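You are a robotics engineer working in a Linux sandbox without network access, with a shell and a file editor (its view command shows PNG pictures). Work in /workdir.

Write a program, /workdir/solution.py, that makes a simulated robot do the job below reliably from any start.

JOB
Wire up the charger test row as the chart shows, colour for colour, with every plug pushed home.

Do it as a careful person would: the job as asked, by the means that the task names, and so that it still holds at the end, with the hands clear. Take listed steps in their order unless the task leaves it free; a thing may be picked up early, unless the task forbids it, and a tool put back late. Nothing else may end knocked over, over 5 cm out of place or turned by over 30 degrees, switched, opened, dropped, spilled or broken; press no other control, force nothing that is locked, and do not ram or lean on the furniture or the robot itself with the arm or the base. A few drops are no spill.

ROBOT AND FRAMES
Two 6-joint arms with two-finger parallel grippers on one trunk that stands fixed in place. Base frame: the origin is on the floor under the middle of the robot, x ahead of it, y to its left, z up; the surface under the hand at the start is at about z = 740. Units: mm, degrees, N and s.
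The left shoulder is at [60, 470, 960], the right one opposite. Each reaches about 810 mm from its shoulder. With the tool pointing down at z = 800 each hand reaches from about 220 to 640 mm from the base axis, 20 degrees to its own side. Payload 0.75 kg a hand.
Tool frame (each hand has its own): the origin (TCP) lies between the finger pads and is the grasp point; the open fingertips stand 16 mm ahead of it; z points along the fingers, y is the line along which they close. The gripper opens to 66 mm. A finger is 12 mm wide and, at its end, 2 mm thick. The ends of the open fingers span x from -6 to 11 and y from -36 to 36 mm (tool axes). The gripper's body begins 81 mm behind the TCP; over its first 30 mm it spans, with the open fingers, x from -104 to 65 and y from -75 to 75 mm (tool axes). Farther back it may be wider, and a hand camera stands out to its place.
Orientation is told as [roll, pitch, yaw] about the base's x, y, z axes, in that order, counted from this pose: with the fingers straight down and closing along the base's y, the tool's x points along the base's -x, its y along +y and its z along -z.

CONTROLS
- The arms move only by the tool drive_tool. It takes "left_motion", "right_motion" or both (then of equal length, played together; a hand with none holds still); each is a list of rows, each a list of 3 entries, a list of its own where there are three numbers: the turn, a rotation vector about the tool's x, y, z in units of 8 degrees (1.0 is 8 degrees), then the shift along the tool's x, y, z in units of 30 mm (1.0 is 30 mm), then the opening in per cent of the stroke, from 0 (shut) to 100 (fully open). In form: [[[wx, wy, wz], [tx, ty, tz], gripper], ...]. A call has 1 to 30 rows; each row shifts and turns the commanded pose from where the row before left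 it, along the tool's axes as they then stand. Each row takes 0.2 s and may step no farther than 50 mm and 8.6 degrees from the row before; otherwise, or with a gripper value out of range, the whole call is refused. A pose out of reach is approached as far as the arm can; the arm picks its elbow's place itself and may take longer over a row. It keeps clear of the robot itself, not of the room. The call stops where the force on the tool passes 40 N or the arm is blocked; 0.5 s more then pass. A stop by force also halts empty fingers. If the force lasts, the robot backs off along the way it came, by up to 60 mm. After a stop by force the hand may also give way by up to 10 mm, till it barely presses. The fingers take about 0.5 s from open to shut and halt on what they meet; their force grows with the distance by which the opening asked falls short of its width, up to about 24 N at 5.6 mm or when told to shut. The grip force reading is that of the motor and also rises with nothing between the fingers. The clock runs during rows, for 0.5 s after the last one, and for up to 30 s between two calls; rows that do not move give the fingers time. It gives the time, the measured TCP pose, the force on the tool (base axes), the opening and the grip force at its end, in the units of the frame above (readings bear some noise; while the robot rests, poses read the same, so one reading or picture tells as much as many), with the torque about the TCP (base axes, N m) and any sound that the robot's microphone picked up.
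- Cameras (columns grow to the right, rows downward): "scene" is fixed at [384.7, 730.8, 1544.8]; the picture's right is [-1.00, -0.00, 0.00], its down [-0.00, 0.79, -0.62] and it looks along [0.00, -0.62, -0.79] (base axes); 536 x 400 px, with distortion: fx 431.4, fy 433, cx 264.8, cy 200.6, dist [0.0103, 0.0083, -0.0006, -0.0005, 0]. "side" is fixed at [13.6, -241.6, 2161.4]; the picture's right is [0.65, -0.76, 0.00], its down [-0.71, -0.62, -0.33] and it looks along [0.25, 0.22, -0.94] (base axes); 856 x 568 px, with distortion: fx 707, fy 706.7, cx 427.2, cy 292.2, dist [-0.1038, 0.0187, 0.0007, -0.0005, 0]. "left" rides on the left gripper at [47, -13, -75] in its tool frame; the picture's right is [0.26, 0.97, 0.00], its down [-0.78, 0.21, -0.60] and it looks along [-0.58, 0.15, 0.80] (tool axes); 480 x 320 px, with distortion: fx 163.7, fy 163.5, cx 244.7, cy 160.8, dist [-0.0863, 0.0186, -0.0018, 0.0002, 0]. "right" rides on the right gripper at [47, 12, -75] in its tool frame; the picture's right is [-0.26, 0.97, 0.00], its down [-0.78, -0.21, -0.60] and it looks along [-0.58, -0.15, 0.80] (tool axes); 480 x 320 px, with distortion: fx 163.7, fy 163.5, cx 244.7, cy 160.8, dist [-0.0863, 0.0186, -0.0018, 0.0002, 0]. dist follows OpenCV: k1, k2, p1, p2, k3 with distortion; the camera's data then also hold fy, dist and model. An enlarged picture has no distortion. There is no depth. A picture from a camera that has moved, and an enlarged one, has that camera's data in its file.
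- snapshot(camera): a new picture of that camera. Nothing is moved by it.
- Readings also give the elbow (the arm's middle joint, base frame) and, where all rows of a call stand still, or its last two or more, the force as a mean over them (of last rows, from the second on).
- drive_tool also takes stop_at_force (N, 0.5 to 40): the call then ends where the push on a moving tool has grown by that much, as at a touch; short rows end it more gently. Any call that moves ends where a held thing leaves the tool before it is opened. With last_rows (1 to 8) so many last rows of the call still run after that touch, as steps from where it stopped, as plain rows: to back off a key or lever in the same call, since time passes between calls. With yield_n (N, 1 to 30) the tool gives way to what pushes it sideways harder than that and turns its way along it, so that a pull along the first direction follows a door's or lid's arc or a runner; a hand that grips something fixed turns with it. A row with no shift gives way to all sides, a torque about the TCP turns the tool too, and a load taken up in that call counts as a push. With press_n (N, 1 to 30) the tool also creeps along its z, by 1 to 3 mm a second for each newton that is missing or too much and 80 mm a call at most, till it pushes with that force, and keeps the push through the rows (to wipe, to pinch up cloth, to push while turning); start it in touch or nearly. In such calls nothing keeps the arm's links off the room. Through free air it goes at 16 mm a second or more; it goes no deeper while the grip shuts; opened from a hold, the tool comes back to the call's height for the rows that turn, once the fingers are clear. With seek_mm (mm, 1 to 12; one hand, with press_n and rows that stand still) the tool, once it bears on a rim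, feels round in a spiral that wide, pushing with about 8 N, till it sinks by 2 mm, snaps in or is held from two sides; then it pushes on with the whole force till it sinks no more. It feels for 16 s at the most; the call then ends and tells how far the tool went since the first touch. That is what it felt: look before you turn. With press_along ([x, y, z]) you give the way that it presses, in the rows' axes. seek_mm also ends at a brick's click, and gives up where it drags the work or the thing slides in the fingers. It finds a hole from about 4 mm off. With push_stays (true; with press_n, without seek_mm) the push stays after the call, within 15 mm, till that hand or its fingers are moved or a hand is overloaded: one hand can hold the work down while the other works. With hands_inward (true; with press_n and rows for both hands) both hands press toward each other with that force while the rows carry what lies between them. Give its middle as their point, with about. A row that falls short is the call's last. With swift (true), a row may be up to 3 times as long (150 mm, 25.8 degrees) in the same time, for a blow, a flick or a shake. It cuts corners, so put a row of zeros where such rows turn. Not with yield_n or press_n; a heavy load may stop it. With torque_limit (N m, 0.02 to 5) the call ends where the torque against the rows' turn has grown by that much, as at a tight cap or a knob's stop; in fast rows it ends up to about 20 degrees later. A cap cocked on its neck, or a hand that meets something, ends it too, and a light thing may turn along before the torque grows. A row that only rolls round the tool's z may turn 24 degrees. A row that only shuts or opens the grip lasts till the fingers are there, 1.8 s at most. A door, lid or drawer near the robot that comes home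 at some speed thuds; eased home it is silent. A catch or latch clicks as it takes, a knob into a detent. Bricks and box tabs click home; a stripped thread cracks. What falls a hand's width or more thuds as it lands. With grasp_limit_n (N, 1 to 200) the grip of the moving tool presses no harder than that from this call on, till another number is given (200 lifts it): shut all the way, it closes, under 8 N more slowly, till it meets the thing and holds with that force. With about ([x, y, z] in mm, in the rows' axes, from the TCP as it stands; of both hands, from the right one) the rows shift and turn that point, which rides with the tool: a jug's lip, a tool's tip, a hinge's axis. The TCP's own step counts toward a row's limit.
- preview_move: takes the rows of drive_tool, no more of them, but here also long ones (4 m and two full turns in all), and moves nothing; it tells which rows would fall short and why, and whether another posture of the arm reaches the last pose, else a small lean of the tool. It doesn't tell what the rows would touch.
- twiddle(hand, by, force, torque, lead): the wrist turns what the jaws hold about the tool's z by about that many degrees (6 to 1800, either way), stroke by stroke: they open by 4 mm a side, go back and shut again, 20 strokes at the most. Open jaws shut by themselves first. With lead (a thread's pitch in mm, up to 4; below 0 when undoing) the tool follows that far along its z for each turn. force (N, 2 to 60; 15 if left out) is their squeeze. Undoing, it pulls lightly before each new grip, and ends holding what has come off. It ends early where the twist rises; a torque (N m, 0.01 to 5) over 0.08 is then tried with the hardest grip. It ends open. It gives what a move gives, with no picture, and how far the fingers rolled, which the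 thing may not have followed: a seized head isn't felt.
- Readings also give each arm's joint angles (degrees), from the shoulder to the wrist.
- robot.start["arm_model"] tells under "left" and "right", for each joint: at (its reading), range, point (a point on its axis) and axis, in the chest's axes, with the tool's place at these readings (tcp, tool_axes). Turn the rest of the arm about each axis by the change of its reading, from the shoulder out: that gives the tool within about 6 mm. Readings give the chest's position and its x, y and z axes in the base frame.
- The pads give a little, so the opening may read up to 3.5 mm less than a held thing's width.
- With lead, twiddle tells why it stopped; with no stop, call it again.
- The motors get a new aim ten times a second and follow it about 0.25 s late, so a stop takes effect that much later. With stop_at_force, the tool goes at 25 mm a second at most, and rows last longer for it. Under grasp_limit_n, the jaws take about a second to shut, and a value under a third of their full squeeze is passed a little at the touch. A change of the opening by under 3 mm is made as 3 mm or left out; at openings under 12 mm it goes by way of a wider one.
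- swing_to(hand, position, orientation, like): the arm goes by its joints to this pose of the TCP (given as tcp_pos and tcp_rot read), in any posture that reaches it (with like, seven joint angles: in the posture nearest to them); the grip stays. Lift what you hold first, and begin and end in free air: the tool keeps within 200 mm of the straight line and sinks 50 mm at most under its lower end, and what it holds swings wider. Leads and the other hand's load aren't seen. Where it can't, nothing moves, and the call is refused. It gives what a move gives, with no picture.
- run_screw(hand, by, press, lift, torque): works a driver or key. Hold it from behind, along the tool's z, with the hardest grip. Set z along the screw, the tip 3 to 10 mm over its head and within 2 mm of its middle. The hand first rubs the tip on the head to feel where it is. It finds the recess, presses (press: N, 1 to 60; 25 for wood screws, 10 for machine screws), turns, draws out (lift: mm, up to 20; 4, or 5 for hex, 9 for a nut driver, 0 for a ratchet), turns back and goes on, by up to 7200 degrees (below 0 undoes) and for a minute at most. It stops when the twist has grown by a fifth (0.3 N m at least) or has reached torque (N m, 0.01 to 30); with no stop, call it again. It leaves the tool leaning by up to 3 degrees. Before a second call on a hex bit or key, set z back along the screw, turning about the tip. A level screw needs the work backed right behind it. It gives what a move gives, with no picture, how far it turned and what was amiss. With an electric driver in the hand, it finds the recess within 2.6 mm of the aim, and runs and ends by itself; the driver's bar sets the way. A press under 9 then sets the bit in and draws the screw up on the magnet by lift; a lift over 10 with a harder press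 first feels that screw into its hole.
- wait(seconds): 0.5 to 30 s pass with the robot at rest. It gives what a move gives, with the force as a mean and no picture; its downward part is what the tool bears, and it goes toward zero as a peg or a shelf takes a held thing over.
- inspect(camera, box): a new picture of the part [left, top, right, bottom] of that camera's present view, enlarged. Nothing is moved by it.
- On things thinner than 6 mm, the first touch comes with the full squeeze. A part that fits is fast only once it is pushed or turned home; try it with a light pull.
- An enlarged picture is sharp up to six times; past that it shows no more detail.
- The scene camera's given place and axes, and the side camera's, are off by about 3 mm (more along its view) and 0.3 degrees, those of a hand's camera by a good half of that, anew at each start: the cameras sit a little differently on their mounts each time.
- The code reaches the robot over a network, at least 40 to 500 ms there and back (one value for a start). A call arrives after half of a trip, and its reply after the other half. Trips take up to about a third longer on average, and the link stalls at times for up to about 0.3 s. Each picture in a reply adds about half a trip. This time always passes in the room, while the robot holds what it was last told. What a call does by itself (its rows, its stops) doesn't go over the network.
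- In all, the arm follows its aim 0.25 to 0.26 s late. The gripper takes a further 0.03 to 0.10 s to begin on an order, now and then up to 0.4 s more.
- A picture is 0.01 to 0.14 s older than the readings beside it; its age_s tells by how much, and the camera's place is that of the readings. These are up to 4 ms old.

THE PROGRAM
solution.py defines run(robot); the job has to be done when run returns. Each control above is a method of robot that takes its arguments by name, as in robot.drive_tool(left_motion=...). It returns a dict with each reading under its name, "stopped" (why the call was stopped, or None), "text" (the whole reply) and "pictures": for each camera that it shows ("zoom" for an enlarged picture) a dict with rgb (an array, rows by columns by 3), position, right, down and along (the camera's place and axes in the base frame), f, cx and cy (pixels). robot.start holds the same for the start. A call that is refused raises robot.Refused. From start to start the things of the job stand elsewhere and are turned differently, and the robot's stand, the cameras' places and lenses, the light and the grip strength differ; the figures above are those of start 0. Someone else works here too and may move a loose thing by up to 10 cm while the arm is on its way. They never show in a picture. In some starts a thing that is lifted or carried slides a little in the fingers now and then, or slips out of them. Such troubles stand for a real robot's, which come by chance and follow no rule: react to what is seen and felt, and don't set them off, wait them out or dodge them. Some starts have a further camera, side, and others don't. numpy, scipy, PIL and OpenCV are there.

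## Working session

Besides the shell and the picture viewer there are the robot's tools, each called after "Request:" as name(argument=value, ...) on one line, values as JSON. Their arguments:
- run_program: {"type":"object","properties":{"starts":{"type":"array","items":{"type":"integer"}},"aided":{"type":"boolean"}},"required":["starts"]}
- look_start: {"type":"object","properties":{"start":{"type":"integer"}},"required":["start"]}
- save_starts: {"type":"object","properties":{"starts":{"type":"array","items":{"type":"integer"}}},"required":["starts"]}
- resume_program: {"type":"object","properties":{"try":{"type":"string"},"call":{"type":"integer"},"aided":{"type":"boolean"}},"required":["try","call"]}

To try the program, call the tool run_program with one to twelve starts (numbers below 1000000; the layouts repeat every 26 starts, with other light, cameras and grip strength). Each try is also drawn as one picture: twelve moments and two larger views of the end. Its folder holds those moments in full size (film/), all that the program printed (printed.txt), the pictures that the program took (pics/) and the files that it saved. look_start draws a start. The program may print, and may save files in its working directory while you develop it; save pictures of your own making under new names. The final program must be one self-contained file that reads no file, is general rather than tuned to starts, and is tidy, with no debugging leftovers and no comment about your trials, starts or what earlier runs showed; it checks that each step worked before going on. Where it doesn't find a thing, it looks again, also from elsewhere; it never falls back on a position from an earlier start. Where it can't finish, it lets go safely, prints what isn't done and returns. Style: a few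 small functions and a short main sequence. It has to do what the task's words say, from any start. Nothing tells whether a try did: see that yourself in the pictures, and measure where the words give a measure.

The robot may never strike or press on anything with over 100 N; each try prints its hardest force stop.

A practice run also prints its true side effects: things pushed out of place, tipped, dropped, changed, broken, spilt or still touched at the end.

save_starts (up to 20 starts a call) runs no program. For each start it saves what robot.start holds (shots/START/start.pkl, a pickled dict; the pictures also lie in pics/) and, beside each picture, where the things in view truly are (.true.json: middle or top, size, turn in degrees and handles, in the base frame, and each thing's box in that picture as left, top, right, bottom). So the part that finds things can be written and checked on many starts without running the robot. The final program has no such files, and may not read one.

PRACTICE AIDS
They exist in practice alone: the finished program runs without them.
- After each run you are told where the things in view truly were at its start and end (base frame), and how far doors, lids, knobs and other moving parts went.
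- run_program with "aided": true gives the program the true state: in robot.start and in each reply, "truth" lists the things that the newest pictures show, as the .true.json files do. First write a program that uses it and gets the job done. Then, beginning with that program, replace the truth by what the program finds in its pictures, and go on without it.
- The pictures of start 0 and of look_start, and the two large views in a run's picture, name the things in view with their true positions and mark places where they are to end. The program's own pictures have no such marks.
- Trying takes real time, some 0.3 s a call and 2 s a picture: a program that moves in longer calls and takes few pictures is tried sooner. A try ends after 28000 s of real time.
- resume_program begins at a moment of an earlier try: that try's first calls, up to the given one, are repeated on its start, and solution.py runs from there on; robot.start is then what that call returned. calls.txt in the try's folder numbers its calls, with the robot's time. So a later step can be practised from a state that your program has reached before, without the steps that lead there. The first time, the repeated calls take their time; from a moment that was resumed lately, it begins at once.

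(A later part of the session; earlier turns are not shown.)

View /tmp/m.png

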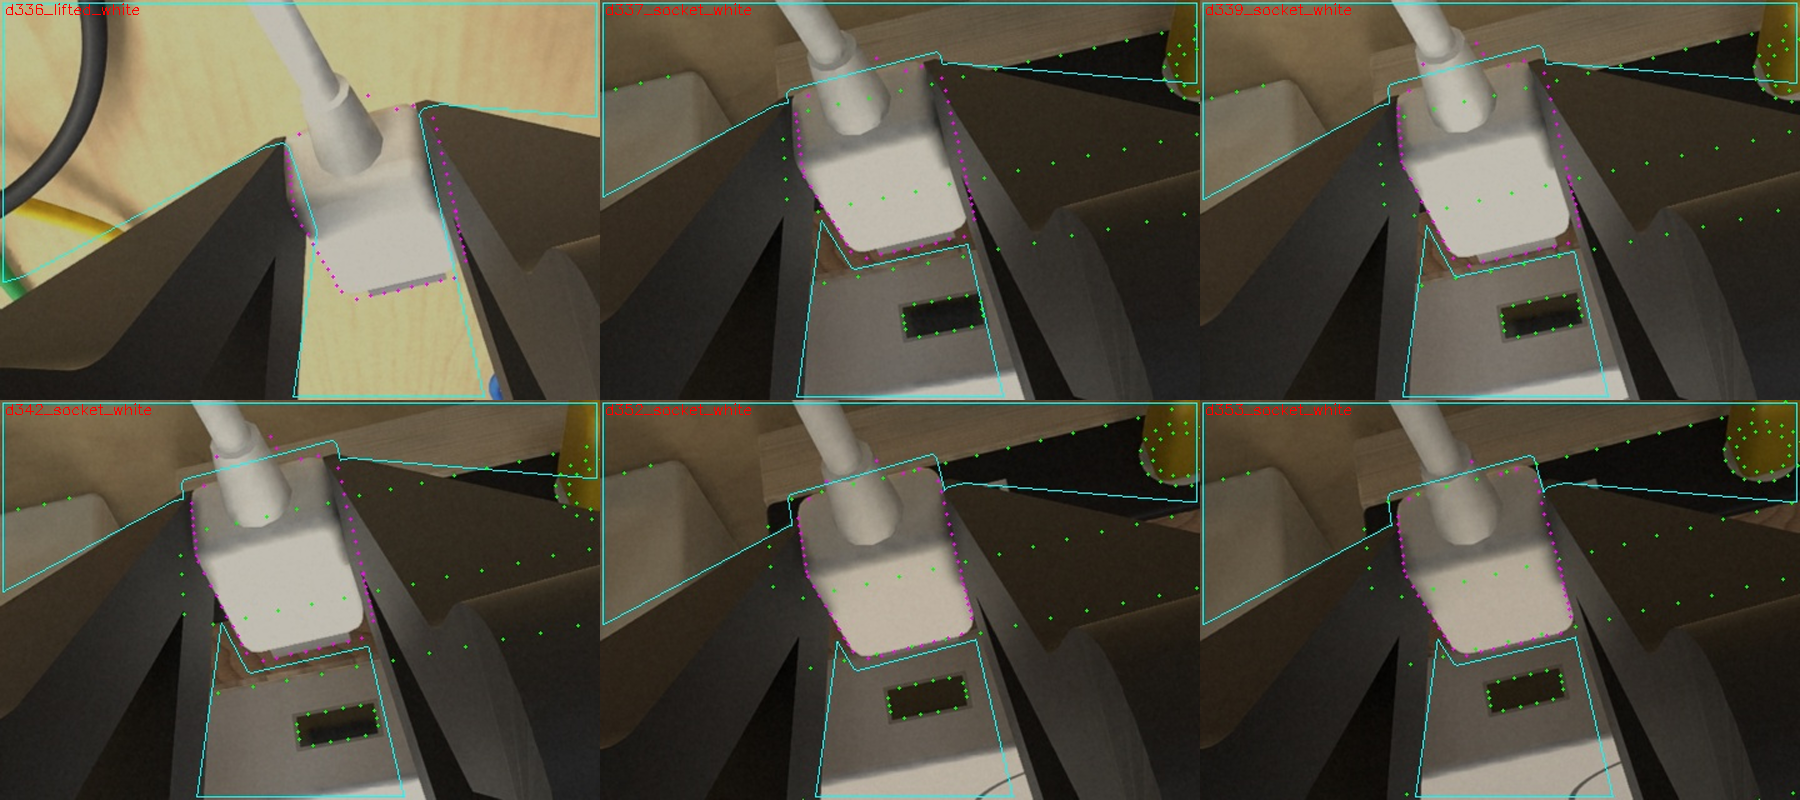

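```bash
cd /workdir && cat build.sh && wc -l src/*.py && cat src/job.py
```

```text
#!/bin/bash
# dev build (with logging) by default; "./build.sh final" strips the lines marked #D
cd /workdir; S="src/geo.py src/model.py src/vision.py src/arm.py src/job.py"
if [ "$1" = final ]; then cat $S | grep -v '#D$' > solution.py; else cat $S dbg.py "$@" > solution.py; fi
cat $S dbg.py libx.py | sed "s/LOG=open('o.txt','w')/LOG=sys.stdout/" > lib.py
python3 -m py_compile solution.py
   291 src/arm.py
   192 src/geo.py
  1136 src/job.py
   183 src/model.py
   409 src/vision.py
  2211 total


# ---------------------------------------------------------------- planning

MOST_TRIES = 26                                         # for one socket
WEDGE = 6.0                                             # an opening that neither pinches nor gathers cords
PINCH = 16.0                                            # the opening with which the fingers come down around a cord
Job = namedtuple('Job', 'colour socket plug hoist')     # hoist: None, or how the lead is lifted clear and laid anew
Hoist = namedtuple('Hoist', 'arm spot')                 # spot is where the held plug is at the end of that
Way = namedtuple('Way', 'cost kind arm tilt held')      # held is the pose of what is taken in the tool's frame
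NO_WAY = Way(np.inf, None, None, None, None)


def cheapest(ways):
    return min([NO_WAY, *ways], key=first)


def jaws(colour, held=np.eye(4)):
    """The opening with which the fingers come down around a plug's body, or its neck if it is to be held there."""
    return PINCH if apply(inverse(held), 12 * Z)[0] < NECK + 4 else 2 * half_size(colour)[1] + 11


@lru_cache(None)
def hold(tilt, roll=0, along=-1, depth=4.8, yaw=0):
    """A plug's pose in the tool's frame: the hand leans back by tilt and aside by roll,
    and its fingertips reach depth below the plug's axis."""
    axes = euler(roll, 0, 0) @ euler(0, -tilt, yaw) @ FINGERS_DOWN
    lowest = (corners((-6.2, -12, 16.3), (6.2, 12, 16.3)) @ axes.T)[:, 2].min()
    return inverse(pose(along * X - axes[:, 2] * (lowest + depth) / axes[2, 2], axes))


def is_in_socket(plug):
    return plug[2, 3] > 22 and plug[0, 3] > -TIP - 3


def nearest_socket(job):
    return min(CHART[job.colour], key=lambda socket: distance(job.plug[:3, 3], socket))


def unrolled(plug):
    return rolled(plug, -roll_of(plug))


def twist(held, period=180):
    """How far the pads are rolled about a held plug's axis from lying flat on its sides."""
    return wrapped(np.degrees(np.arctan2(held[1, 2], held[1, 1])), period)


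def tilt_of(held):
    return np.degrees(np.arctan2(held[2, 0], -held[0, 0]))


def upright(held, colour):
    """Of the poses in which a held plug looks the same, the one with its top toward the hand."""
    return min((rolled(held, roll) for roll in range(0, 360, period(colour))), key=lambda T: T[0, 0] * T[1, 1])


def misfit(held, colour, opening):
    """How far the opening of the fingers is from what they would read on a plug held like this."""
    return abs(3 + 2 * (half_size(colour) - 2) @ abs(held[1, :3]) - opening)


def pinched(held, colour, opening):
    """The poses that a plug may have once the pads have shut on it, the likeliest first."""
    ahead = unit(held[:3, 0] * [1, 0, 1])
    held = pose(held[:3, 3] * [1, 0, 1], turn(np.cross(held[:3, 0], ahead)) @ held[:3, :3])
    flat = round(twist(held, 90))
    poses = [upright(rolled(held, roll), colour) for roll in {0, flat, flat + 90 * (colour in USB)}]
    return sorted(poses, key=lambda T: misfit(T, colour, opening))


class Cell:
    """The robot and what is known of its workplace."""

    def __init__(self, robot):
        self.calibration = Calibration()
        self.arms = [Arm(robot, side, self.calibration) for side in ('left', 'right')]
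        self.bench = None           # mapped once the row is found
        self.wired = set()
        self.hanging = []           # jobs for plugs that are in their sockets but not home
        self.tries = Counter()      # by socket, and failed pushes by socket and arm
        self.fumbles = Counter()    # failed picks in a row, by socket
        self.turns = Counter()      # the way in which a plug was last turned over, by colour
        self.tugs = Counter()       # by socket
        self.refits = Counter()     # how often a plug was pushed again or taken out, by socket
        self.repushed = set()       # sockets whose plug was pushed again and has not been seen home since
        self.snarled = set()        # sockets where that did not help, so that a cord may be in the way
        self.visited = {colour: [] for colour in LEADS}         # where each lead has been taken from
        self.active = self.lead = None
        self.on_top = False         # whether the lead in work is known to lie on top of all others

    @property
    def row(self):
        return self.arms[0].errors[0]

    @property
    def obstacles(self):
        return BOXES + [(socket - np.array([42, 9, 7]), socket + np.array([0, 9, 7])) for socket in self.wired]

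    def heard(self, sound):
        return sum(arm.sounds.count(sound) for arm in self.arms)

    def open_sockets(self, colour):
        return [socket for socket in CHART[colour] if socket not in self.wired]

    def slack(self, colour, points):
        """How much of a lead is left over when it runs from its wired ends to points."""
        used = [45 + apart(points, end - 45 * X) for end in set(CHART[colour]) & self.wired]
        return lead_length(colour) - sum(used) if used else np.full(points.shape[:-1], 1000.0)

    def room(self, T, opening):
        """The gap between the fixed things and the hand at a pose or on its way down to it."""
        points = apply(T, hand_points(opening))
        low = points[points[:, 2] < 100]
        near = low[low[:, 0] > -60]
        return min(apply(self.row, low)[:, 0].min(initial=np.inf) - STAND[1][0],
                   points[hand_points(opening)[:, 2] < -10, 2].min() - 4,
                   *(gap_to(near, *box) for box in self.obstacles))

    def effort(self, arm, T, opening, margin=4.0):
        """The cost of bringing a hand down to a pose: infinite if it can't get there."""
        cost = arm.strain(T) + 0.3 * arm.strain(raised(T, 70))
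        room = self.room(T, opening) if cost < np.inf else 0
        return cost + max(0, margin + 4 - room) / 6 if room > margin else np.inf

    def approach(self, arm, colour, plug, held):
        """The cost of coming down around a plug. In the row all places are known well, so less room will do."""
        T, in_row = unrolled(plug) @ inverse(held), is_in_socket(plug)
        roomy = self.effort(arm, T, jaws(colour) - 2 * in_row)
        return 1 + self.effort(arm, T, jaws(colour) - 2, margin=0.5) if in_row and roomy == np.inf else roomy

    def use(self, arm):
        """Give one arm the room over the bench."""
        if self.active not in (None, arm):
            self.active.park()
        self.active = arm
        return arm

    def note(self, view):
        """Put a view on the map. What looks like a finished lead beyond its reach is a shadow."""
        self.bench.paint(view, self.row, self.obstacles)
        for colour in LEADS:
            if not self.open_sockets(colour):
                own = self.bench.own(colour)
                own[own] = self.slack(colour, Bench.POINTS[own]) < -50
                self.bench.cells[own] = BARE


def best_roll(cell, arm, held, colour, socket):
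    """Cost and roll of the easiest way to push a held plug into its socket."""
    opening, plumb = 2 * half_size(colour)[1] + 4, -twist(held)
    rolls = [0] if colour in USB else plumb + np.array([0, -12, 12, -24, 24])
    efforts = [cell.effort(arm, seated(socket, roll) @ inverse(held), opening, margin=0.5) for roll in rolls]
    return min((effort + abs(roll - plumb) / 30, roll) for effort, roll in zip(efforts, rolls))


def insertions(cell, colour, socket):
    """The hands and holds with which a socket can be served, if not far worse than the best."""
    ways = []
    for arm, tilt in product(cell.arms, (20, 25, 30, 35, 39)):
        cost = best_roll(cell, arm, hold(tilt), colour, socket)[0] + 1.5 * cell.tries[socket, arm]
        ways.append(Way(cost + abs(tilt - 31) / 25, 'insert', arm, tilt, hold(tilt)))
    return [way for way in ways if way.cost < cheapest(ways).cost + 1.2]


def hand_of(job):
    """1 for the left socket of a lead, -1 for its right one."""
    return 1 if job.socket == CHART[job.colour][0] else -1


def loops(cell, job, yaw):
    """Whether the short turn of a plug that points away from the row to a heading would put a loop in its cord."""
    start = hand_of(job) * heading(job.plug)
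    return (start < -135 and not job.hoist and cell.tries[job.socket] < 5) & (hand_of(job) * yaw < start + 180)


def direct_way(cell, job, ways):
    """The easiest of these ways for a plug as it lies. A rolled one is taken high up, with the hand rolled too."""
    roll, options = roll_of(job.plug), []
    leans = {0, int(np.clip(roll / 2, -24, 24)) * (abs(roll) > 8)}
    shallow = abs(roll) > 8 or cell.bench.clutter(job.colour, job.plug) > 0.02
    for way, lean in product(ways, leans):
        held = hold(way.tilt, lean, depth=2.5 + abs(lean) / 5) if shallow else way.held
        T = unrolled(job.plug) @ inverse(held)
        effort = cell.approach(way.arm, job.colour, job.plug, held)
        winds = effort < 2.5 and not job.hoist and way.arm.winds(T, seated(job.socket) @ inverse(way.held))
        if effort < 2.5 and abs(roll - lean) < 27 and not winds:
            options.append(way._replace(cost=way.cost + 0.5 * effort + abs(roll - lean) / 20, held=held))
    return cheapest(options)


def staging_way(cell, colour, plug, arms):
    """The easiest grasp of any kind. Among other leads the fingertips stay above their cords."""
    along = min((-1, -7, 6), key=lambda along: cell.bench.clutter(colour, plug, along) + abs(along + 1) / 150)
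    depth = 2.0 if cell.bench.clutter(colour, plug, along) > 0.02 else 4.8
    ways, best = [], (roll_of(plug) if abs(roll_of(plug)) < 52 else wrapped(roll_of(plug), 90)) / 2
    for arm, tilt, roll, yaw in product(arms, (5, 20, 35), (0, -12, 12, -22, 22), (0, 180)):
        held = hold(tilt, roll, along, max(depth, min(5.5, abs(roll) / 4)), yaw)
        cost = cell.approach(arm, colour, plug, held)
        ways.append(Way(cost + abs(roll - best) / 15 + yaw / 120 + abs(tilt - 20) / 60, 'stage', arm, tilt, held))
    return cheapest(ways)


def turning_way(cell, job):
    """The easiest grasp at the round neck of a plug on its side, with the hand rolled so that it can lay it flat.
    A plug that has rolled back is turned the other way."""
    ways = []
    for arm, tilt, roll, yaw in product(cell.arms, (0, 10, 20), (-32, -24, 24, 32), (0, 180)):
        held = hold(-tilt if yaw else tilt, roll, NECK, 3 + abs(roll) / 5 + tilt / 10, yaw)
        left = abs(wrapped(roll_of(job.plug) - roll, 180))
        cost = cell.effort(arm, unrolled(job.plug) @ inverse(held), PINCH) if left < 80 else np.inf
        again = twist(held) * cell.turns[job.colour] > 0
        ways.append(Way(cost + left / 15 + abs(tilt - 10) / 30 + 2.5 * again, 'turn', arm, tilt, held))
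    return cheapest(way for way in ways if way.cost < 9.5)


def plan(cell, job):
    """How to take a plug: straight for its socket if that can be done, else to lay it somewhere better."""
    clear = cell.bench.clutter(job.colour, job.plug) < 0.04 + 0.025 * cell.tries[job.socket]
    way, arms = NO_WAY, [job.hoist.arm] if job.hoist else cell.arms
    if clear and cell.fumbles[job.socket] % 4 < 2 and not loops(cell, job, 0):
        way = direct_way(cell, job, [way for way in insertions(cell, job.colour, job.socket) if way.arm in arms])
    if job.colour in USB and abs(roll_of(job.plug)) > 50 and cell.fumbles[job.socket] % 4 < 2:
        way = turning_way(cell, job)
    return way if way.kind else staging_way(cell, job.colour, job.plug, arms)


def may_tug(cell, job):
    return not is_in_socket(job.plug) and cell.tugs[job.socket] < 2 + cell.tries[job.socket] // 4


def is_buried(cell, job):
    """Whether a plug lies under another lead, or has proved too hard to take where it is."""
    patience = 0 if cell.bench.neighbours(job.colour, job.plug) else 2
    return cell.bench.cover(job.colour, job.plug) > 0.07 or cell.fumbles[job.socket] > patience


def tugging_way(cell, colour, point, known):
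    """A way to pinch a lead's cord near a point, where no other lies, and the piece of cord that it is for.
    The piece must also lie on a known track: one that shows in the same place from two sides is not in the air."""
    bench, pieces = cell.bench, []
    shunned = [(end, 110) for end in set(CHART[colour]) & cell.wired] + [(T[:3, 3], 35) for T in bench.plugs(colour)]
    foreign, track = bench.foreign(colour), cv2.dilate(np.uint8(known), np.ones((3, 3)))
    lattices = [np.outer(size, np.linspace(-1, 1, 19)) for size in ((9, 11), (22, 18))]
    for piece in bench.cord_pieces(colour):
        near, far = (bench.share(foreign, piece, *lattice) for lattice in lattices)
        if near < 0.02 and all(distance(piece[:3, 3], place) > radius for place, radius in shunned):
            strayed = 1 - bench.share(track, piece, np.linspace(-10, 10, 11), [0])
            tried = sum(distance(piece[:3, 3], place) < 25 for place in cell.visited[colour])
            pieces.append((distance(piece[:3, 3], point) / 40 + 8 * far + 3 * strayed + 1.5 * tried, piece))
    best = NO_WAY, None
    for cost, piece in sorted(pieces, key=first):
        if cost > best[0].cost:
            break
        for arm, tilt, roll, yaw in product(cell.arms, (2, 12), (0, -14, 14), (0, 180)):
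            held = hold(tilt, roll, 0, CORD, yaw)
            total = cost + cell.effort(arm, piece @ inverse(held), PINCH) + abs(roll) / 10 + tilt / 30
            if total < best[0].cost:
                best = Way(total, 'tug', arm, tilt, held), piece
    return best


def trailed(start, goals, end):
    """Where a plug comes to lie (x, y, yaw) when its cord is drawn straight from a start to each of these goals."""
    trail, ends = distance(start[:2], end[:2]), np.tile(end[:2], (len(goals), 1))
    for pinch in np.linspace(start[:2], goals[:, :2], 12):
        ahead = unit(ends - pinch)
        ends = pinch + ahead * np.minimum(trail, np.linalg.norm(ends - pinch, axis=1, keepdims=True))
    return np.c_[ends, np.degrees(np.arctan2(ahead[:, 1], ahead[:, 0]))]


def tug_shift(cell, job, way, piece, end):
    """The level shift of a pinched piece of cord that best draws the lead's end to an open place."""
    start, colour = piece[:3, 3], job.colour
    shifts = np.array([size * euler(0, 0, angle) @ X for size, angle in product(range(40, 161, 20), range(0, 360, 15))])
    goals = start + shifts
    places = trailed(start, goals, end)
    drawn = apart(places, end)
    swing = wrapped(places[:, 2] - np.degrees(np.arctan2(*(end - start)[1::-1])))
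    path = np.linspace(np.r_[start[:2], 0], np.c_[goals[:, :2], places[:, 2]], 10)
< truncated lines 294-803 >
...ingers, and whether that is sure."""
    colour, socket, plug, _ = job
    neighbours = cell.bench.neighbours(colour, plug) if may_tug(cell, job) else ()
    cell.fumbles[socket] += 1
    cell.visited[colour].append(plug[:3, 3])
    _, held = grasp(cell, way, colour, plug)
    cell.bench.disturb(colour, plug[:3, 3])
    if is_in_socket(plug):
        cell.wired.discard(nearest_socket(job))
        cell.refits[socket] += not job.hoist
        way.arm.shift(-22 * unit(plug[:3, 0] * [1, 1, 0]), pace=5)
    held, sure = lift(way.arm, held, colour, neighbours)
    cell.fumbles[socket] = 0
    return held, sure


def is_askew(held, wanted):
    step = between(wanted, held)
    return abs(twist(held)) > 7 or abs(np.degrees(step[4])) > 12 or tilt_of(held) > 43 or step[2] < -2.8


def settle(arm, held, wanted, colour, spot):
    """Press a plug that is askew in the fingers flat on the bench under a light grip, and take it firmly again."""
    log('  settle', pp(spot), 'twist', twist(held), 'step', between(wanted, held) * [1, 1, 1, 57, 57, 57])  #D
    goal = spot @ inverse(wanted)
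    glide = Glide(arm, 10 * Z, raised(goal, max(0, -underside(goal @ held, colour))), 12 * Z)
    lower(glide)
    arm.set_grip(0, force=4)
    try:
        for force in (4, 7, 10, 13):
            glide.press(-force * Z)
            if apply(arm.tool, 10 * Z)[2] < apply(goal, 10 * Z)[2]:
                break
    finally:
        arm.set_grip(0)
    tool = arm.tool
    return lift(arm, inverse(tool) @ lying(*(tool @ held)[:2, 3], heading(spot)), colour)[0]


def let_go(arm, opening):
    """Take the strain off the hand, open it and lift it away."""
    arm.relax()
    arm.set_grip(min(66, opening))
    back = -20 * arm.tool[:3, 2]
    arm.shift(back, back + 45 * Z)


def lay_down(cell, job, arm, held):
    goal = staging_pose(cell, job._replace(plug=rolled(unrolled(arm.tool @ held), roll_of(job.plug))), arm, held)
    log('  lay down', pp(goal @ held), 'twist', twist(held))  #D
    lower(Glide(arm, held[:3, 3], goal, 14 * Z), give=1.5)
    let_go(arm, jaws(job.colour, held))
    view = arm.look((goal @ held)[:3, 3], 1.6, balance=True)
    cell.note(view)
    show(view, 'laid_' + job.colour)  #D


def hoist(cell, job, arm, held):
    """Lift a lead by its held plug till it hangs free of all others, and lay it straight on top of them."""
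    colour, plugs = job.colour, cell.bench.plugs(job.colour)
    end = plugs[0][:3, 3] if plugs else cell.bench.lost_end(colour, job.plug[:3, 3])
    cell.bench.cells[cell.bench.own(colour)] = BARE
    for arc in (peeling(arm, held, colour, end), paying_out(arm, held, colour, job.hoist.spot)):
        arm.move(*(arm.posture(T) for cost, T in arc if cost < np.inf), pace=25)
        log('  hoisted', pp(arm.tool @ held), arm.force); film(cell)  #D
    cell.on_top = True


def turn_over(cell, job, way):
    """Take a plug that lies on its side by the neck and lay it flat."""
    cell.fumbles[job.socket] += 1
    _, held = grasp(cell, way, job.colour, job.plug)
    cell.bench.disturb(job.colour, job.plug[:3, 3])
    log('  opening', way.arm.opening); show(way.arm.look(job.plug[:3, 3], 3), 'pinch')  #D
    if not 0.3 < way.arm.opening < 8:
        raise Setback('the fingers have not got the neck')
    way.arm.shift(30 * Z)
    cell.fumbles[job.socket] = 0
    cell.turns[job.colour] = np.sign(twist(way.held))
    lay_down(cell, job, way.arm, upright(held, job.colour))


def tug(cell, job, end, point):
    """Draw a lead's end to an open place by its cord, taking that near a point. False if no piece of it is free."""
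    colour = job.colour
    cell.tugs[job.socket] += 1
    known = cell.bench.own(colour)
    way, piece = tugging_way(cell, colour, point, known)
    if way.kind:
        look_closely(cell, way, piece)
        way, piece = tugging_way(cell, colour, piece[:3, 3], known)
    if not way.kind:
        log('  no tug')  #D
        return False
    arm, shift = cell.use(way.arm), tug_shift(cell, job, way, piece, end)
    log('  tug', colour, pp(piece), way.arm.side, way.cost, 'by', shift); showmap(cell)  #D
    cell.visited[colour].append(piece[:3, 3])
    arm.grip = PINCH
    lower(Glide(arm, 10 * Z, raised(piece, -2.5) @ inverse(way.held), 24 * Z), give=0)
    arm.set_grip(0)
    log('  opening', arm.opening); show(arm.look(piece[:3, 3], 3), 'pinch')  #D
    cell.bench.disturb(colour, end)
    if not 0.3 < arm.opening < 4.5:
        raise Setback('the fingers have not got one cord')
    arm.shift(20 * Z, shift + 20 * Z, shift + 10 * Z)
    let_go(arm, PINCH)
    cell.fumbles[job.socket] = 0
    overlook(cell, np.r_[trailed(piece[:3, 3], piece[None, :3, 3] + shift, end)[0, :2], 0], 1.7)
    return True


def feed(glide, roll, advance, gain=0.4):
    """One step toward the socket, on a ramp from below that keeps the socket in the camera's sight."""
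    error = glide.error
    error = error + euler(roll, 0, 0) @ Z * np.interp(error[0] + advance, (-16, -5), (5, 0))
    glide.step(np.r_[advance, -error[1:]], gain)
    log('    g', glide.error, glide.push, glide.arm.force)  #D


def line_up(arm, held, colour, socket, roll, offset):
    """Bring the tip up to the socket, going by a picture of both. Gives the glide and the hold."""
    goal, lean = pose(socket + offset - TIP * X, euler(roll, 0, 0)), roll + twist(held)
    glide = Glide(arm, apply(held, TIP * X), goal @ inverse(held), euler(lean, 0, 0) @ [-28, 0, -5])
    for _ in range(12):
        feed(glide, lean, 3, gain=0.7)
        if glide.error[0] > -17:
            break
    view, seen = sight_held(arm, colour, held, 1.5)
    if seen is None: log('  unseen')  #D
    seen = held if seen is None else seen
    if misfit(seen, colour, arm.opening) > 4 or not 10 < tilt_of(seen) < 48:
        show(view, 'badheld_' + colour, plug=view.plug)  #D
        raise Setback('the plug has shifted in the fingers')
    view.hide(apply(inverse(arm.camera) @ seen, corners(-half_size(colour), half_size(colour))), 2)
    outline = partial(row_outline, around=socket, radius=9)
    fit = fit_edges(view, outline, view.pose, spread(1.2, 0.05), (15, 10, 6, 3, 3), 0.2)
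    shift = (fit.pose @ inverse(view.pose)) if fit.found >= 7 else np.eye(4)
    log('  socket', fit.found, round(fit.share, 2), apply(shift, socket) - socket)  #D
    view.pose = fit.pose; show(view, 'socket_' + colour, row=True, plug=view.plug)  #D
    glide.point, glide.target = apply(seen, TIP * X), apply(inverse(shift), socket + offset)
    return glide, seen


def enter(glide, lean):
    """Centre the tip before the socket and feed it in until it meets resistance. True if that is inside."""
    for step in range(22):
        depth, off = glide.error[0], np.linalg.norm(glide.error[1:])
        if depth > -3.2 and off < 0.3 + 0.04 * step:
            break
        feed(glide, lean, np.interp(depth, (-7, -4, -2, 0), (2.2, 1.2, 0, -1)))
    free = glide.lead
    for _ in range(7):
        feed(glide, lean, 1.5)
        if glide.error[0] > 2.5:
            break
    glide.lead = free
    if glide.error[0] > -3:
        glide.press(6 * X)
    log('  entered', glide.error)  #D
    return glide.error[0] > 2.5


def press_home(glide):
    """Push straight on, ever harder, till the plug is heard to snap in. Shoulder and elbow take turns at the end.
    False if the tip turns out to be caught on the socket's rim."""
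    snaps = glide.arm.sounds.count('snap')
    for force, resting in zip((12, 16, 20, 23, 25, 27, 29, 31, 33, 35), (None,) * 4 + (1, 2) * 3):
        if glide.arm.sounds.count('snap') > snaps or glide.error[0] > 18:
            break
        if glide.error[0] < (2 if force < 20 else 4.3):
            return False
        with suppress(Setback):
            glide.press(force * X, resting)
    return True


def reseat(cell, job, way):
    """Grip a plug that has come part way out of its socket and push it in again."""
    glide, held = grasp(cell, way, job.colour, job.plug)
    glide.point, glide.target, glide.lead = apply(held, TIP * X), np.array(job.socket), np.zeros(3)
    press_home(glide)
    cell.repushed.add(job.socket)
    cell.refits[job.socket] += 1
    log('RESEATED', job.colour, job.socket)  #D
    let_go(way.arm, jaws(job.colour) - 2)


def insert(cell, job, arm, held):
    """Carry a held plug to its socket and push it home. Gives its last pose in the fingers."""
    colour, socket, _, _ = job
    cost, roll = best_roll(cell, arm, held, colour, socket)
    log('  insert cost', cost, 'roll', roll)  #D
    if cost == np.inf:
        raise Setback('no way to the socket with this hold')
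    arm.travel(arm.above(arm.posture(pose(socket - (TIP + 28) * X, euler(roll, 0, 0)) @ inverse(held))), pace=25)
    cell.calibration.update(arm, arm.look())
    snaps, offsets, pushes = cell.heard('snap'), [0 * Z, Z, -Z, Y, -Y], 0
    for _ in range(6):
        glide, seen = line_up(arm, held, colour, socket, roll, offsets[0])
        askew, held = np.degrees(np.linalg.norm(between(held, seen)[3:])), seen
        if askew < 5:
            offsets = offsets[1:] + offsets[:1]
            with suppress(Setback):
                if enter(glide, roll + twist(held)):
                    pushes += press_home(glide)
        if cell.heard('snap') > snaps:
            cell.wired.add(socket)
            cell.repushed.discard(socket)
            log('HOME', colour, socket)  #D
            return held
        arm.relax()
        arm.shift(-(12 + max(0, glide.error[0])) * X, pace=4)
        if pushes == 2:
            break
    cell.tries[socket, arm] += 1
    log('  FAILED')  #D
    return held


def carry(cell, job, way):
    """Take a plug to its socket if the way and the grasp allow it, else lay it down where it is handier.
    One that tends to roll on its side is not let go there if a change of grip will do."""
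    arm, colour, plug = way.arm, job.colour, job.plug
    held, sure = pick(cell, job, way)
    spot = lying(min(plug[0, 3], -45), plug[1, 3], heading(plug))
    if way.kind == 'stage' and cell.turns[job.colour] and not job.hoist and abs(twist(held)) < 50:
        sure, (spot, way) = False, onward_way(cell, job, way, held)
        log('  ONWARD', way.kind, way.tilt, pp(spot))  #D
    try:
        if way.kind == 'insert' and abs(twist(held)) < 50 and (not sure or is_askew(held, hold(way.tilt))):
            held = settle(arm, held, hold(way.tilt), colour, spot)
        if job.hoist:
            hoist(cell, job, arm, held)
        if way.kind == 'insert' and misfit(held, colour, arm.opening) < 2:
            held = insert(cell, job, arm, held)
    except Setback:
        log('  SETBACK', sys.exc_info()[1])  #D
        if arm.opening < 7:
            raise
    if job.socket in cell.wired:
        let_go(arm, jaws(colour) - 2)
    else:
        lay_down(cell, job, arm, held)


def prepare_spot(cell, job, way):
    """Look afresh at where the plug is likely to be laid down."""
    held = upright(rolled(way.held, roll_of(job.plug)), job.colour)
    for _ in range(3):
        spot = (staging_pose(cell, job, way.arm, held) @ held)[:3, 3] * [1, 1, 0]
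        if cell.bench.stale[cell.bench.within(spot, 35)].mean() < 0.2:
            break
        overlook(cell, spot, 1.7)


def look_for(cell, job):
    """Search the bench and the socket for a plug that is not on the map, and draw its lead out if it doesn't show."""
    survey(cell, job.colour)
    if not cell.bench.plugs(job.colour):
        cell.tries[job.socket] += 1 if cell.bench.traced(job.colour).any() else 6
        end = cell.bench.lost_end(job.colour, np.mean(CHART[job.colour], axis=0))
        if not check_socket(cell, job.colour, job.socket):
            tug(cell, job, end, end)


def work_on(cell, job):
    """Bring a plug one step nearer to being home in its socket."""
    colour, socket, plug, _ = job
    log('JOB', colour, socket, plug is not None and pp(plug), job.hoist and ('HOIST', job.hoist.arm.side, pp(job.hoist.spot)), 'try', cell.tries[socket], 't', max(a.reply['time'] for a in cell.arms), 'call', REC['n'])  #D
    if plug is None:
        return look_for(cell, job)
    plug = plug if is_in_socket(plug) else examine(cell, job)
    if plug is None:
        return
    job = job._replace(plug=plug)
    way = plan(cell, job)
    log('  plan', way.kind, way.arm and way.arm.side, round(way.cost, 2), way.kind and (way.tilt, round(twist(way.held))), 'lies', rpyof(job.plug)[0], 'clutter', round(100 * cell.bench.clutter(colour, job.plug)), round(100 * cell.bench.cover(colour, job.plug)))  #D
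    cell.tries[socket] += 1
    if is_in_socket(plug):
        pushable = way.kind and not job.hoist and is_straight(cell, socket, plug) and plug[0, 0] > 0.96
        if pushable and socket in cell.repushed:
            cell.snarled.add(socket)
            pushable, way = False, staging_way(cell, colour, plug, cell.arms)
        cell.wired.add(nearest_socket(job))     # so that it is checked again, whatever happens now
        if pushable:
            return reseat(cell, job, way)
    elif not way.kind or may_tug(cell, job) and is_buried(cell, job):
        if tug(cell, job, plug[:3, 3], apply(plug, -55 * X)):
            return
    if way.kind in ('stage', 'turn') and not job.hoist:
        prepare_spot(cell, job, way)
    if way.kind:
        (turn_over if way.kind == 'turn' else carry)(cell, job, way)


def attempt(cell, step, *arguments):
    """Do a step. If it goes wrong, free the hand and give None."""
    try:
        return step(cell, *arguments)
    except Setback:
        log('  SETBACK outer', sys.exc_info()[1])  #D
        for _ in range(2 * bool(cell.active)):
            with suppress(Setback):
                return let_go(cell.active, cell.active.opening + 10)


def wire_up(cell):
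    """Work until a last look finds nothing left to do. The row is also checked whenever a plug is heard to pop out."""
    checked, pops = False, 0
    for _ in range(160):
        job = fresh_job(cell) if cell.heard('pop') == pops else None
        if job:
            checked = False
            attempt(cell, work_on, job)
        elif checked and cell.heard('pop') == pops:
            break
        else:
            pops = cell.heard('pop')
            checked = attempt(cell, check_row)
        rec_save()  #D
        if time.time() - T0 > 4500: break  #D


def stand_back(cell):
    for arm in cell.arms:
        cell.active = arm
        attempt(cell, lambda _: arm.park())
    cell.active = None


def report(cell):
    for colour in LEADS:
        if cell.open_sockets(colour):
            print(f'Not done: {len(cell.open_sockets(colour))} plug(s) of the {colour} lead are not home.')


def run(robot):
    record(robot)  #D
    cell = Cell(robot)
    if get_bearings(cell, robot):
        survey(cell)
        showmap(cell)  #D
        wire_up(cell)
        stand_back(cell)
    report(cell)
    log('END', len(cell.wired), {c: cell.open_sockets(c) for c in LEADS if cell.open_sockets(c)}, 'real', time.time() - T0)  #D
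    final_pictures(robot, cell); rec_save()  #D
```

```bash
cd /workdir && sed -n 286,560p src/job.py
```

```text
    best = np.inf, np.zeros(3)
    for cost, shift in sorted(zip(costs[allowed], shifts[allowed]), key=first):
        if cost < best[0]:
            effort = cell.effort(way.arm, pose(shift + 10 * Z) @ piece @ inverse(way.held), PINCH)
            best = min(best, (cost + effort / 2, shift), key=first)
    return best[1]


def crowding(cell, colour, places):
    """How much of the room that a plug and the fingers need at these places is taken by other leads."""
    return cell.bench.shares(cell.bench.foreign(colour), places, np.linspace(-24, 28, 14), np.linspace(-30, 30, 16))


def staging_spots(cell, job):
    """Costs and poses of places within the lead's reach where a plug might be laid, the cheapest first.
    A cord keeps a sharp bend, so the plug should point away from where its cord comes from.
    A lead that no socket holds must not bow out over the bench's edge."""
    colour, socket, plug, hoist = job
    places = np.array(list(product(range(-240, -90, 20), range(-440, 441, 20), range(-90, 91, 30))), float)
    places = places[cell.slack(colour, places) > 60]
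    shift, trail = (places[:, :2] - apply(plug, -back * X)[:2] for back in (0, 400 if hoist else 120))
    shift, swing = np.linalg.norm(shift, axis=1), wrapped(places[:, 2] - heading(plug))
    bend = swing - wrapped(np.degrees(np.arctan2(trail[:, 1], trail[:, 0])) - heading(plug))
    tried = sum(np.exp(-(apart(places, place) / 40) ** 2) for place in cell.visited[colour])
    idle = (shift < 35) & (abs(swing) < 25) & (hoist is None)
    tail = places[:, 0] - 60 - 80 * np.cos(np.radians(places[:, 2]))
    perilous = np.maximum(0, EDGE + 20 - tail) * (len(cell.open_sockets(colour)) == 2)
    costs = (25 * crowding(cell, colour, places) + shift / 200 + (bend / 90) ** 2 + 2 * idle + 0.4 * tried
             + apart(places, socket) / 300 + abs(places[:, 2]) / 200 + perilous / 12
             + 4 * loops(cell, job, places[:, 2]))
    return [(costs[i], lying(*places[i])) for i in np.argsort(costs)[:1500]]


def release_pose(spot, held, colour, lean):
    """The tool's pose that lays a held plug on a spot with the hand rolled by lean."""
    T = rolled(spot, lean - twist(held)) @ inverse(held)
    points = hand_points(jaws(colour, held))
    heights = apply(T, points)[:, 2] - 8 * (points[:, 2] < -10)
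    return raised(T, 2.5 - min(heights.min(), underside(T @ held, colour) + 1))


def unhandy(cell, job, spot, ways):
    """A cost for the chance that a plug laid on a spot can't go straight to its socket by one of these ways."""
    jobs = (job._replace(plug=spot @ pose(axes=euler(0, 0, off)), hoist=None) for off in (0, -20, 20))
    return 0.9 * sum(direct_way(cell, turned, ways).cost >= cheapest(ways).cost + 1.2 for turned in jobs)


def staging_pose(cell, job, arm, held):
    """The tool's pose that lays a held plug flat where it can go straight to its socket, or the next best thing."""
    colour, lean, ways = job.colour, twist(held), insertions(cell, job.colour, job.socket)
    start = release_pose(lying(*job.plug[:2, 3], heading(job.plug)), held, colour, 0)
    least, best = np.inf, start
    for cost, spot in staging_spots(cell, job):
        for most, extra in ((45, 0), (20, min(abs(lean) - 20, 25) / 10))[:1 + (abs(lean) > 20)]:
            if cost + extra < least:
                T = release_pose(spot, held, colour, np.clip(lean, -most, most))
                if cell.effort(arm, T, jaws(colour, held), margin=6) < 2 and not arm.winds(start, T):
                    least, best = min((least, best), (cost + extra + unhandy(cell, job, spot, ways), T), key=first)
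    return best


def onward_way(cell, job, way, held):
    """For a plug that was taken to be laid down: that spot, and the way on from there if the same hand has one."""
    laid = staging_pose(cell, job, way.arm, held) @ held
    spot = lying(*laid[:2, 3], heading(laid))
    ways = [other._replace(cost=other.cost + abs(other.tilt - tilt_of(held)) / 15)
            for other in insertions(cell, job.colour, job.socket) if other.arm is way.arm]
    onward = direct_way(cell, job._replace(plug=spot), ways)
    return spot, onward if onward.kind and tilt_of(held) < 45 else way


def aloft(arm, held, point, yaw, pitch, turns=(0, -20, 20)):
    """Cost and pose of the tool that holds a plug at a point most easily, about in a direction and tipped up."""
    grip, options = inverse(rolled(held, -twist(held))), []
    for aside, extra in product(turns, (0, -20, 20, 35)):
        T = pose(point, euler(0, -max(0, pitch + extra), yaw + aside)) @ grip
        options.append((arm.strain(T) + abs(aside) / 40 + abs(extra) / 40, T))
        if options[0][0] < 0.5:
            break
    return min(options, key=first)


def peeling(arm, held, colour, end):
    """Costs and tool poses along the arc on which a held plug peels its lead off the bench, toward the other end.
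    It keeps so far from the edge that a lead which slips falls on the bench."""
    plug, length, turns = arm.tool @ held, lead_length(colour), (0, -30, 30, -60, 60, -90, 90, -135, 135)
    feet = np.maximum(np.linspace(end, plug[:3, 3], 11)[1:] * [1, 1, 0], [EDGE + 110, -np.inf, 0])
    tops = [aloft(arm, held, foot + (length + 35) * Z, heading(plug), 40, turns) for foot in feet]
    best = np.argmin([cost + i / 2 for i, (cost, _) in enumerate(tops)])
    out, yaw = feet[-1] - feet[best], heading(tops[best][1] @ held)
    return [aloft(arm, held, feet[best] + np.cos(angle) * out + np.sin(angle) * (length - 45) * Z,
                  heading(plug) + wrapped(yaw - heading(plug)) * angle / 2, 40 * np.sin(angle), turns)
            for angle in np.radians((25, 55))] + [tops[best]]


def paying_out(arm, held, colour, spot):
    """Costs and tool poses along the arc on which a hanging lead is laid straight behind a spot for its held plug."""
    radius = lead_length(colour) - 35
    yield aloft(arm, held, apply(spot, [-radius, 0, radius + 70]), heading(spot), 40)
    for angle in (*np.radians((85, 60, 38)), np.arcsin(100 / radius)):
        point = apply(spot, radius * np.array([np.cos(angle) - 1, 0, np.sin(angle)]))
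        yield aloft(arm, held, point, heading(spot), 40 * np.sin(angle))


def laying_sites(cell, job, direct):
    """Costs and poses of both plugs for the lines on which a hanging lead might be laid, the cheapest first."""
    colour, socket, _, _ = job
    length, (other,) = lead_length(colour) - 5, set(CHART[colour]) - {socket}
    ends = np.array(list(product(range(-225, -50, 15), range(-540, 541, 20), range(40, 141, 10))), float)
    ends[:, 2] *= np.sign(other[1] - socket[1])
    angles = np.radians(ends[:, 2])
    spots = ends - np.c_[length * np.cos(angles), length * np.sin(angles), np.full(len(ends), 180)]
    inside = np.all([(abs(p[:, 0] + 142) < 90) & (abs(p[:, 1]) < 550)
                     & (apply(cell.row, p * [1, 1, 0])[:, 0] > STAND[1][0] + 45) for p in (ends, spots)], axis=0)
    ends, spots = ends[inside], spots[inside]
    drag = np.maximum(0, apart(ends, socket - 70 * X) - (length - 55))
    perilous = sum(np.maximum(0, EDGE + 115 - p[:, 0]) for p in (ends, spots))
    costs = (25 * crowding(cell, colour, ends) + (0 if direct else 10) * crowding(cell, colour, spots) + drag / 40
             + apart(ends, other) / 300 + (apart(spots, socket) / 200) ** 2 + perilous / 50)
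    return [(costs[i], lying(*spots[i]), lying(*ends[i])) for i in np.argsort(costs)[:1500]]


def best_laying(cell, job, way):
    """Cost and spot of the held plug for the best line to lay a hanging lead on, with its other plug at hand."""
    other = job._replace(socket=(set(CHART[job.colour]) - {job.socket}).pop())
    ways, best, tried = insertions(cell, job.colour, other.socket), (np.inf, None), 0
    for cost, spot, end in laying_sites(cell, job, way.kind == 'insert'):
        if cost > best[0] or tried == 30:
            break
        arc = paying_out(way.arm, way.held, job.colour, spot)
        if all(effort < 2 for effort, _ in arc):
            best, tried = min(best, (cost + unhandy(cell, other, end, ways), spot), key=first), tried + 1
    return best


def hoisting_job(cell, jobs, sockets):
    """The best job that lifts a lead clear by one of these plugs and takes it toward one of these sockets, or None."""
    colour, options = jobs[0].colour, []
    for (_, _, plug, _), arm, socket in product(jobs, cell.arms, sockets):
        job = Job(colour, socket, plug, Hoist(arm, None))
        way = plan(cell, job)
        if way.kind:
            tried = sum(distance(plug[:3, 3], place) < 25 for place in cell.visited[colour])
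            options.append((way.cost + 2.5 * (way.kind != 'insert') + 1.5 * tried + cell.tries[socket] / 2
                            + 10 * cell.bench.clutter(colour, plug) + 20 * cell.bench.cover(colour, plug), job, way))
    best = np.inf, None
    for cost, job, way in sorted(options, key=first):
        if cost < best[0]:
            more, spot = best_laying(cell, job, way)
            log('   hoist?', job.socket[1], job.plug[:2, 3], way.arm.side, way.kind, round(cost, 1), round(more, 1), spot is not None and pp(spot))  #D
            best = min(best, (cost + more, job._replace(hoist=Hoist(way.arm, spot))), key=first)
    return best[1]


def loose_ends(cell, colour):
    """A job for each loose plug of a lead on the map, else one without a plug for each open socket."""
    sockets = cell.open_sockets(colour)
    plugs = cell.bench.plugs(colour)[:len(sockets)] if sockets else []
    middle = np.mean([plug[1, 3] for plug in plugs]) if len(plugs) > 1 else None
    lefts = [plug[1, 0] > 0 if middle is None else plug[1, 3] > middle for plug in plugs]
    jobs = [Job(colour, sockets[0 if is_left else -1], plug, None) for plug, is_left in zip(plugs, lefts)]
    jobs = jobs or [Job(colour, socket, None, None) for socket in sockets]
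    return [job for job in jobs if cell.tries[job.socket] < MOST_TRIES]


def pull(job):
    """How far a plug's way to its socket draws its lead along. Below 0 it folds the cord back."""
    return (job.socket[1] - job.plug[1, 3]) * hand_of(job)


def covered(cell, colour):
    """How much of the loose leads lies where a lead's loop will."""
    (left, right), bench, front = np.array(CHART[colour])[:, 1], cell.bench, -200 if colour in LONG else -150

    def inside(points):
        return (points[..., 0] > front) & (right - 30 < points[..., 1]) & (points[..., 1] < left + 30)

    loose = [other for other in LEADS if other != colour and cell.open_sockets(other)]
    return sum((0.4 if other in LONG else 1) * (min(1, (bench.traced(other) & inside(bench.POINTS)).sum() / 60)
               + sum(inside(plug[:3, 3]) for plug in bench.plugs(other))) for other in loose)


def next_lead(cell):
    """The lead to go on with: a begun one, else the one that will cover least of the others. The long ones go last."""
    def cost(colour):
        sockets = cell.open_sockets(colour)
        tried = max(0, sum(cell.tries[socket] for socket in sockets) - 4)
        return (8 * len(sockets) - (3 + 3 * cell.on_top) * (colour == cell.lead) + 4 * (colour in LONG)
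                + covered(cell, colour) + 1.5 * tried + 2 * (not cell.bench.plugs(colour)))

    return min((colour for colour in LEADS if loose_ends(cell, colour)), key=cost, default=None)


def needs_hoist(cell, job):
    """Whether a loose lead may lie under another, or its other plug is over the edge or would be dragged far."""
    colour, plugs = job.colour, cell.bench.plugs(job.colour)[:2]
    drag = max(distance(plug[:3, 3], job.socket - 70 * X) for plug in plugs) - lead_length(colour)
    under = colour not in LONG or any(cell.bench.touches(colour, other) for other in LEADS if other not in LONG)
    dangles = len(plugs) < 2 and cell.bench.overhangs(colour)
    return len(cell.open_sockets(colour)) == 2 and (drag > 80 or dangles or under and not cell.on_top)


def fresh_start(cell, job):
    """For a plug that resists everything else: the job that unplugs its lead and hoists it anew, or None.
    The two plugs change places, so that the cord bends the other way."""
    wired = set(CHART[job.colour]) & cell.wired
    if not wired or cell.tries[job.socket] % 8 < 7 and job.socket not in cell.snarled:
        return None
    cell.snarled.discard(job.socket)
    cell.wired -= wired
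    hoisting = hoisting_job(cell, [Job(job.colour, end, seated(end), None) for end in wired], [job.socket])
    if hoisting is None:
        cell.wired |= wired
    return hoisting


def next_job(cell, colour):
    """The end of a lead to go on with, and how."""
    def cost(job):
        by_stand = (cell.row @ job.plug)[0, 3] < STAND[1][0] + 40
        return (10 * cell.bench.clutter(colour, job.plug) - job.plug[0, 3] / 60 + 1.5 * by_stand
                + 1.5 * max(0, cell.tries[job.socket] - 3) - max(0, pull(job)) / 60)

    jobs = loose_ends(cell, colour)
    job = jobs[0] if jobs[0].plug is None else min(jobs, key=cost)
    if job.plug is not None and needs_hoist(cell, job):
        return hoisting_job(cell, jobs, CHART[colour]) or job
    return fresh_start(cell, job) or job


# ---------------------------------------------------------------- looking

VIEWPOINTS = ((-110, 280, 5, 0), (-110, 170, 30, -20), (-120, 330, 25, -60), (-130, 220, 20, 50),
              (-150, 250, 15, 20), (-140, 360, 10, -30), (-160, 140, 25, 0))    # x, y, tilt and yaw of the left hand


def row_guesses(robot):
    """Score and pose in the base frame of the row as each camera shows it, those that most agree on first."""
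    found = []
    for camera, picture in robot.start['pictures'].items():
        if camera == 'side': continue  #D
        box = [0, 0, *picture['rgb'].shape[1::-1]]
        found.append(find_row(View(robot.inspect(camera=camera, box=box)['pictures']['zoom'])))
        log('row', camera, found[-1][0], pp(found[-1][1]))  #D

    def backing(guess):
        return guess[0] ** 2 + sum(score ** 2 for score, row in found if distance(row[:3, 3], guess[1][:3, 3]) < 60)

    return sorted(found, key=backing, reverse=True)


def calibrate(cell, row):
    """Show each hand's camera a guessed row from several sides, and learn from that. False if it isn't there."""
    cell.calibration.restart(row)
    sightings = []
    for arm, side in zip(cell.arms, (1, -1)):
        postures = [arm.solve(pose([x, side * y, 125], euler(0, -tilt, side * yaw) @ FINGERS_DOWN))
                    for x, y, tilt, yaw in VIEWPOINTS]
        for q in [q for q in postures if q is not None][:6]:
            cell.use(arm).travel(q)
            sightings.append((arm, arm.look(balance=True)))
    return cell.calibration.learn(sightings, row)


def get_bearings(cell, robot):
    """Find the row and the errors of both arms, and begin the map of the bench. False if the row isn't found."""
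    for _ in range(2):
        for _, row in row_guesses(robot):
            stand_back(cell)
            if attempt(cell, calibrate, row):
                cell.bench = Bench(cell.row)
                return True
        stand_back(cell)
    return False
```

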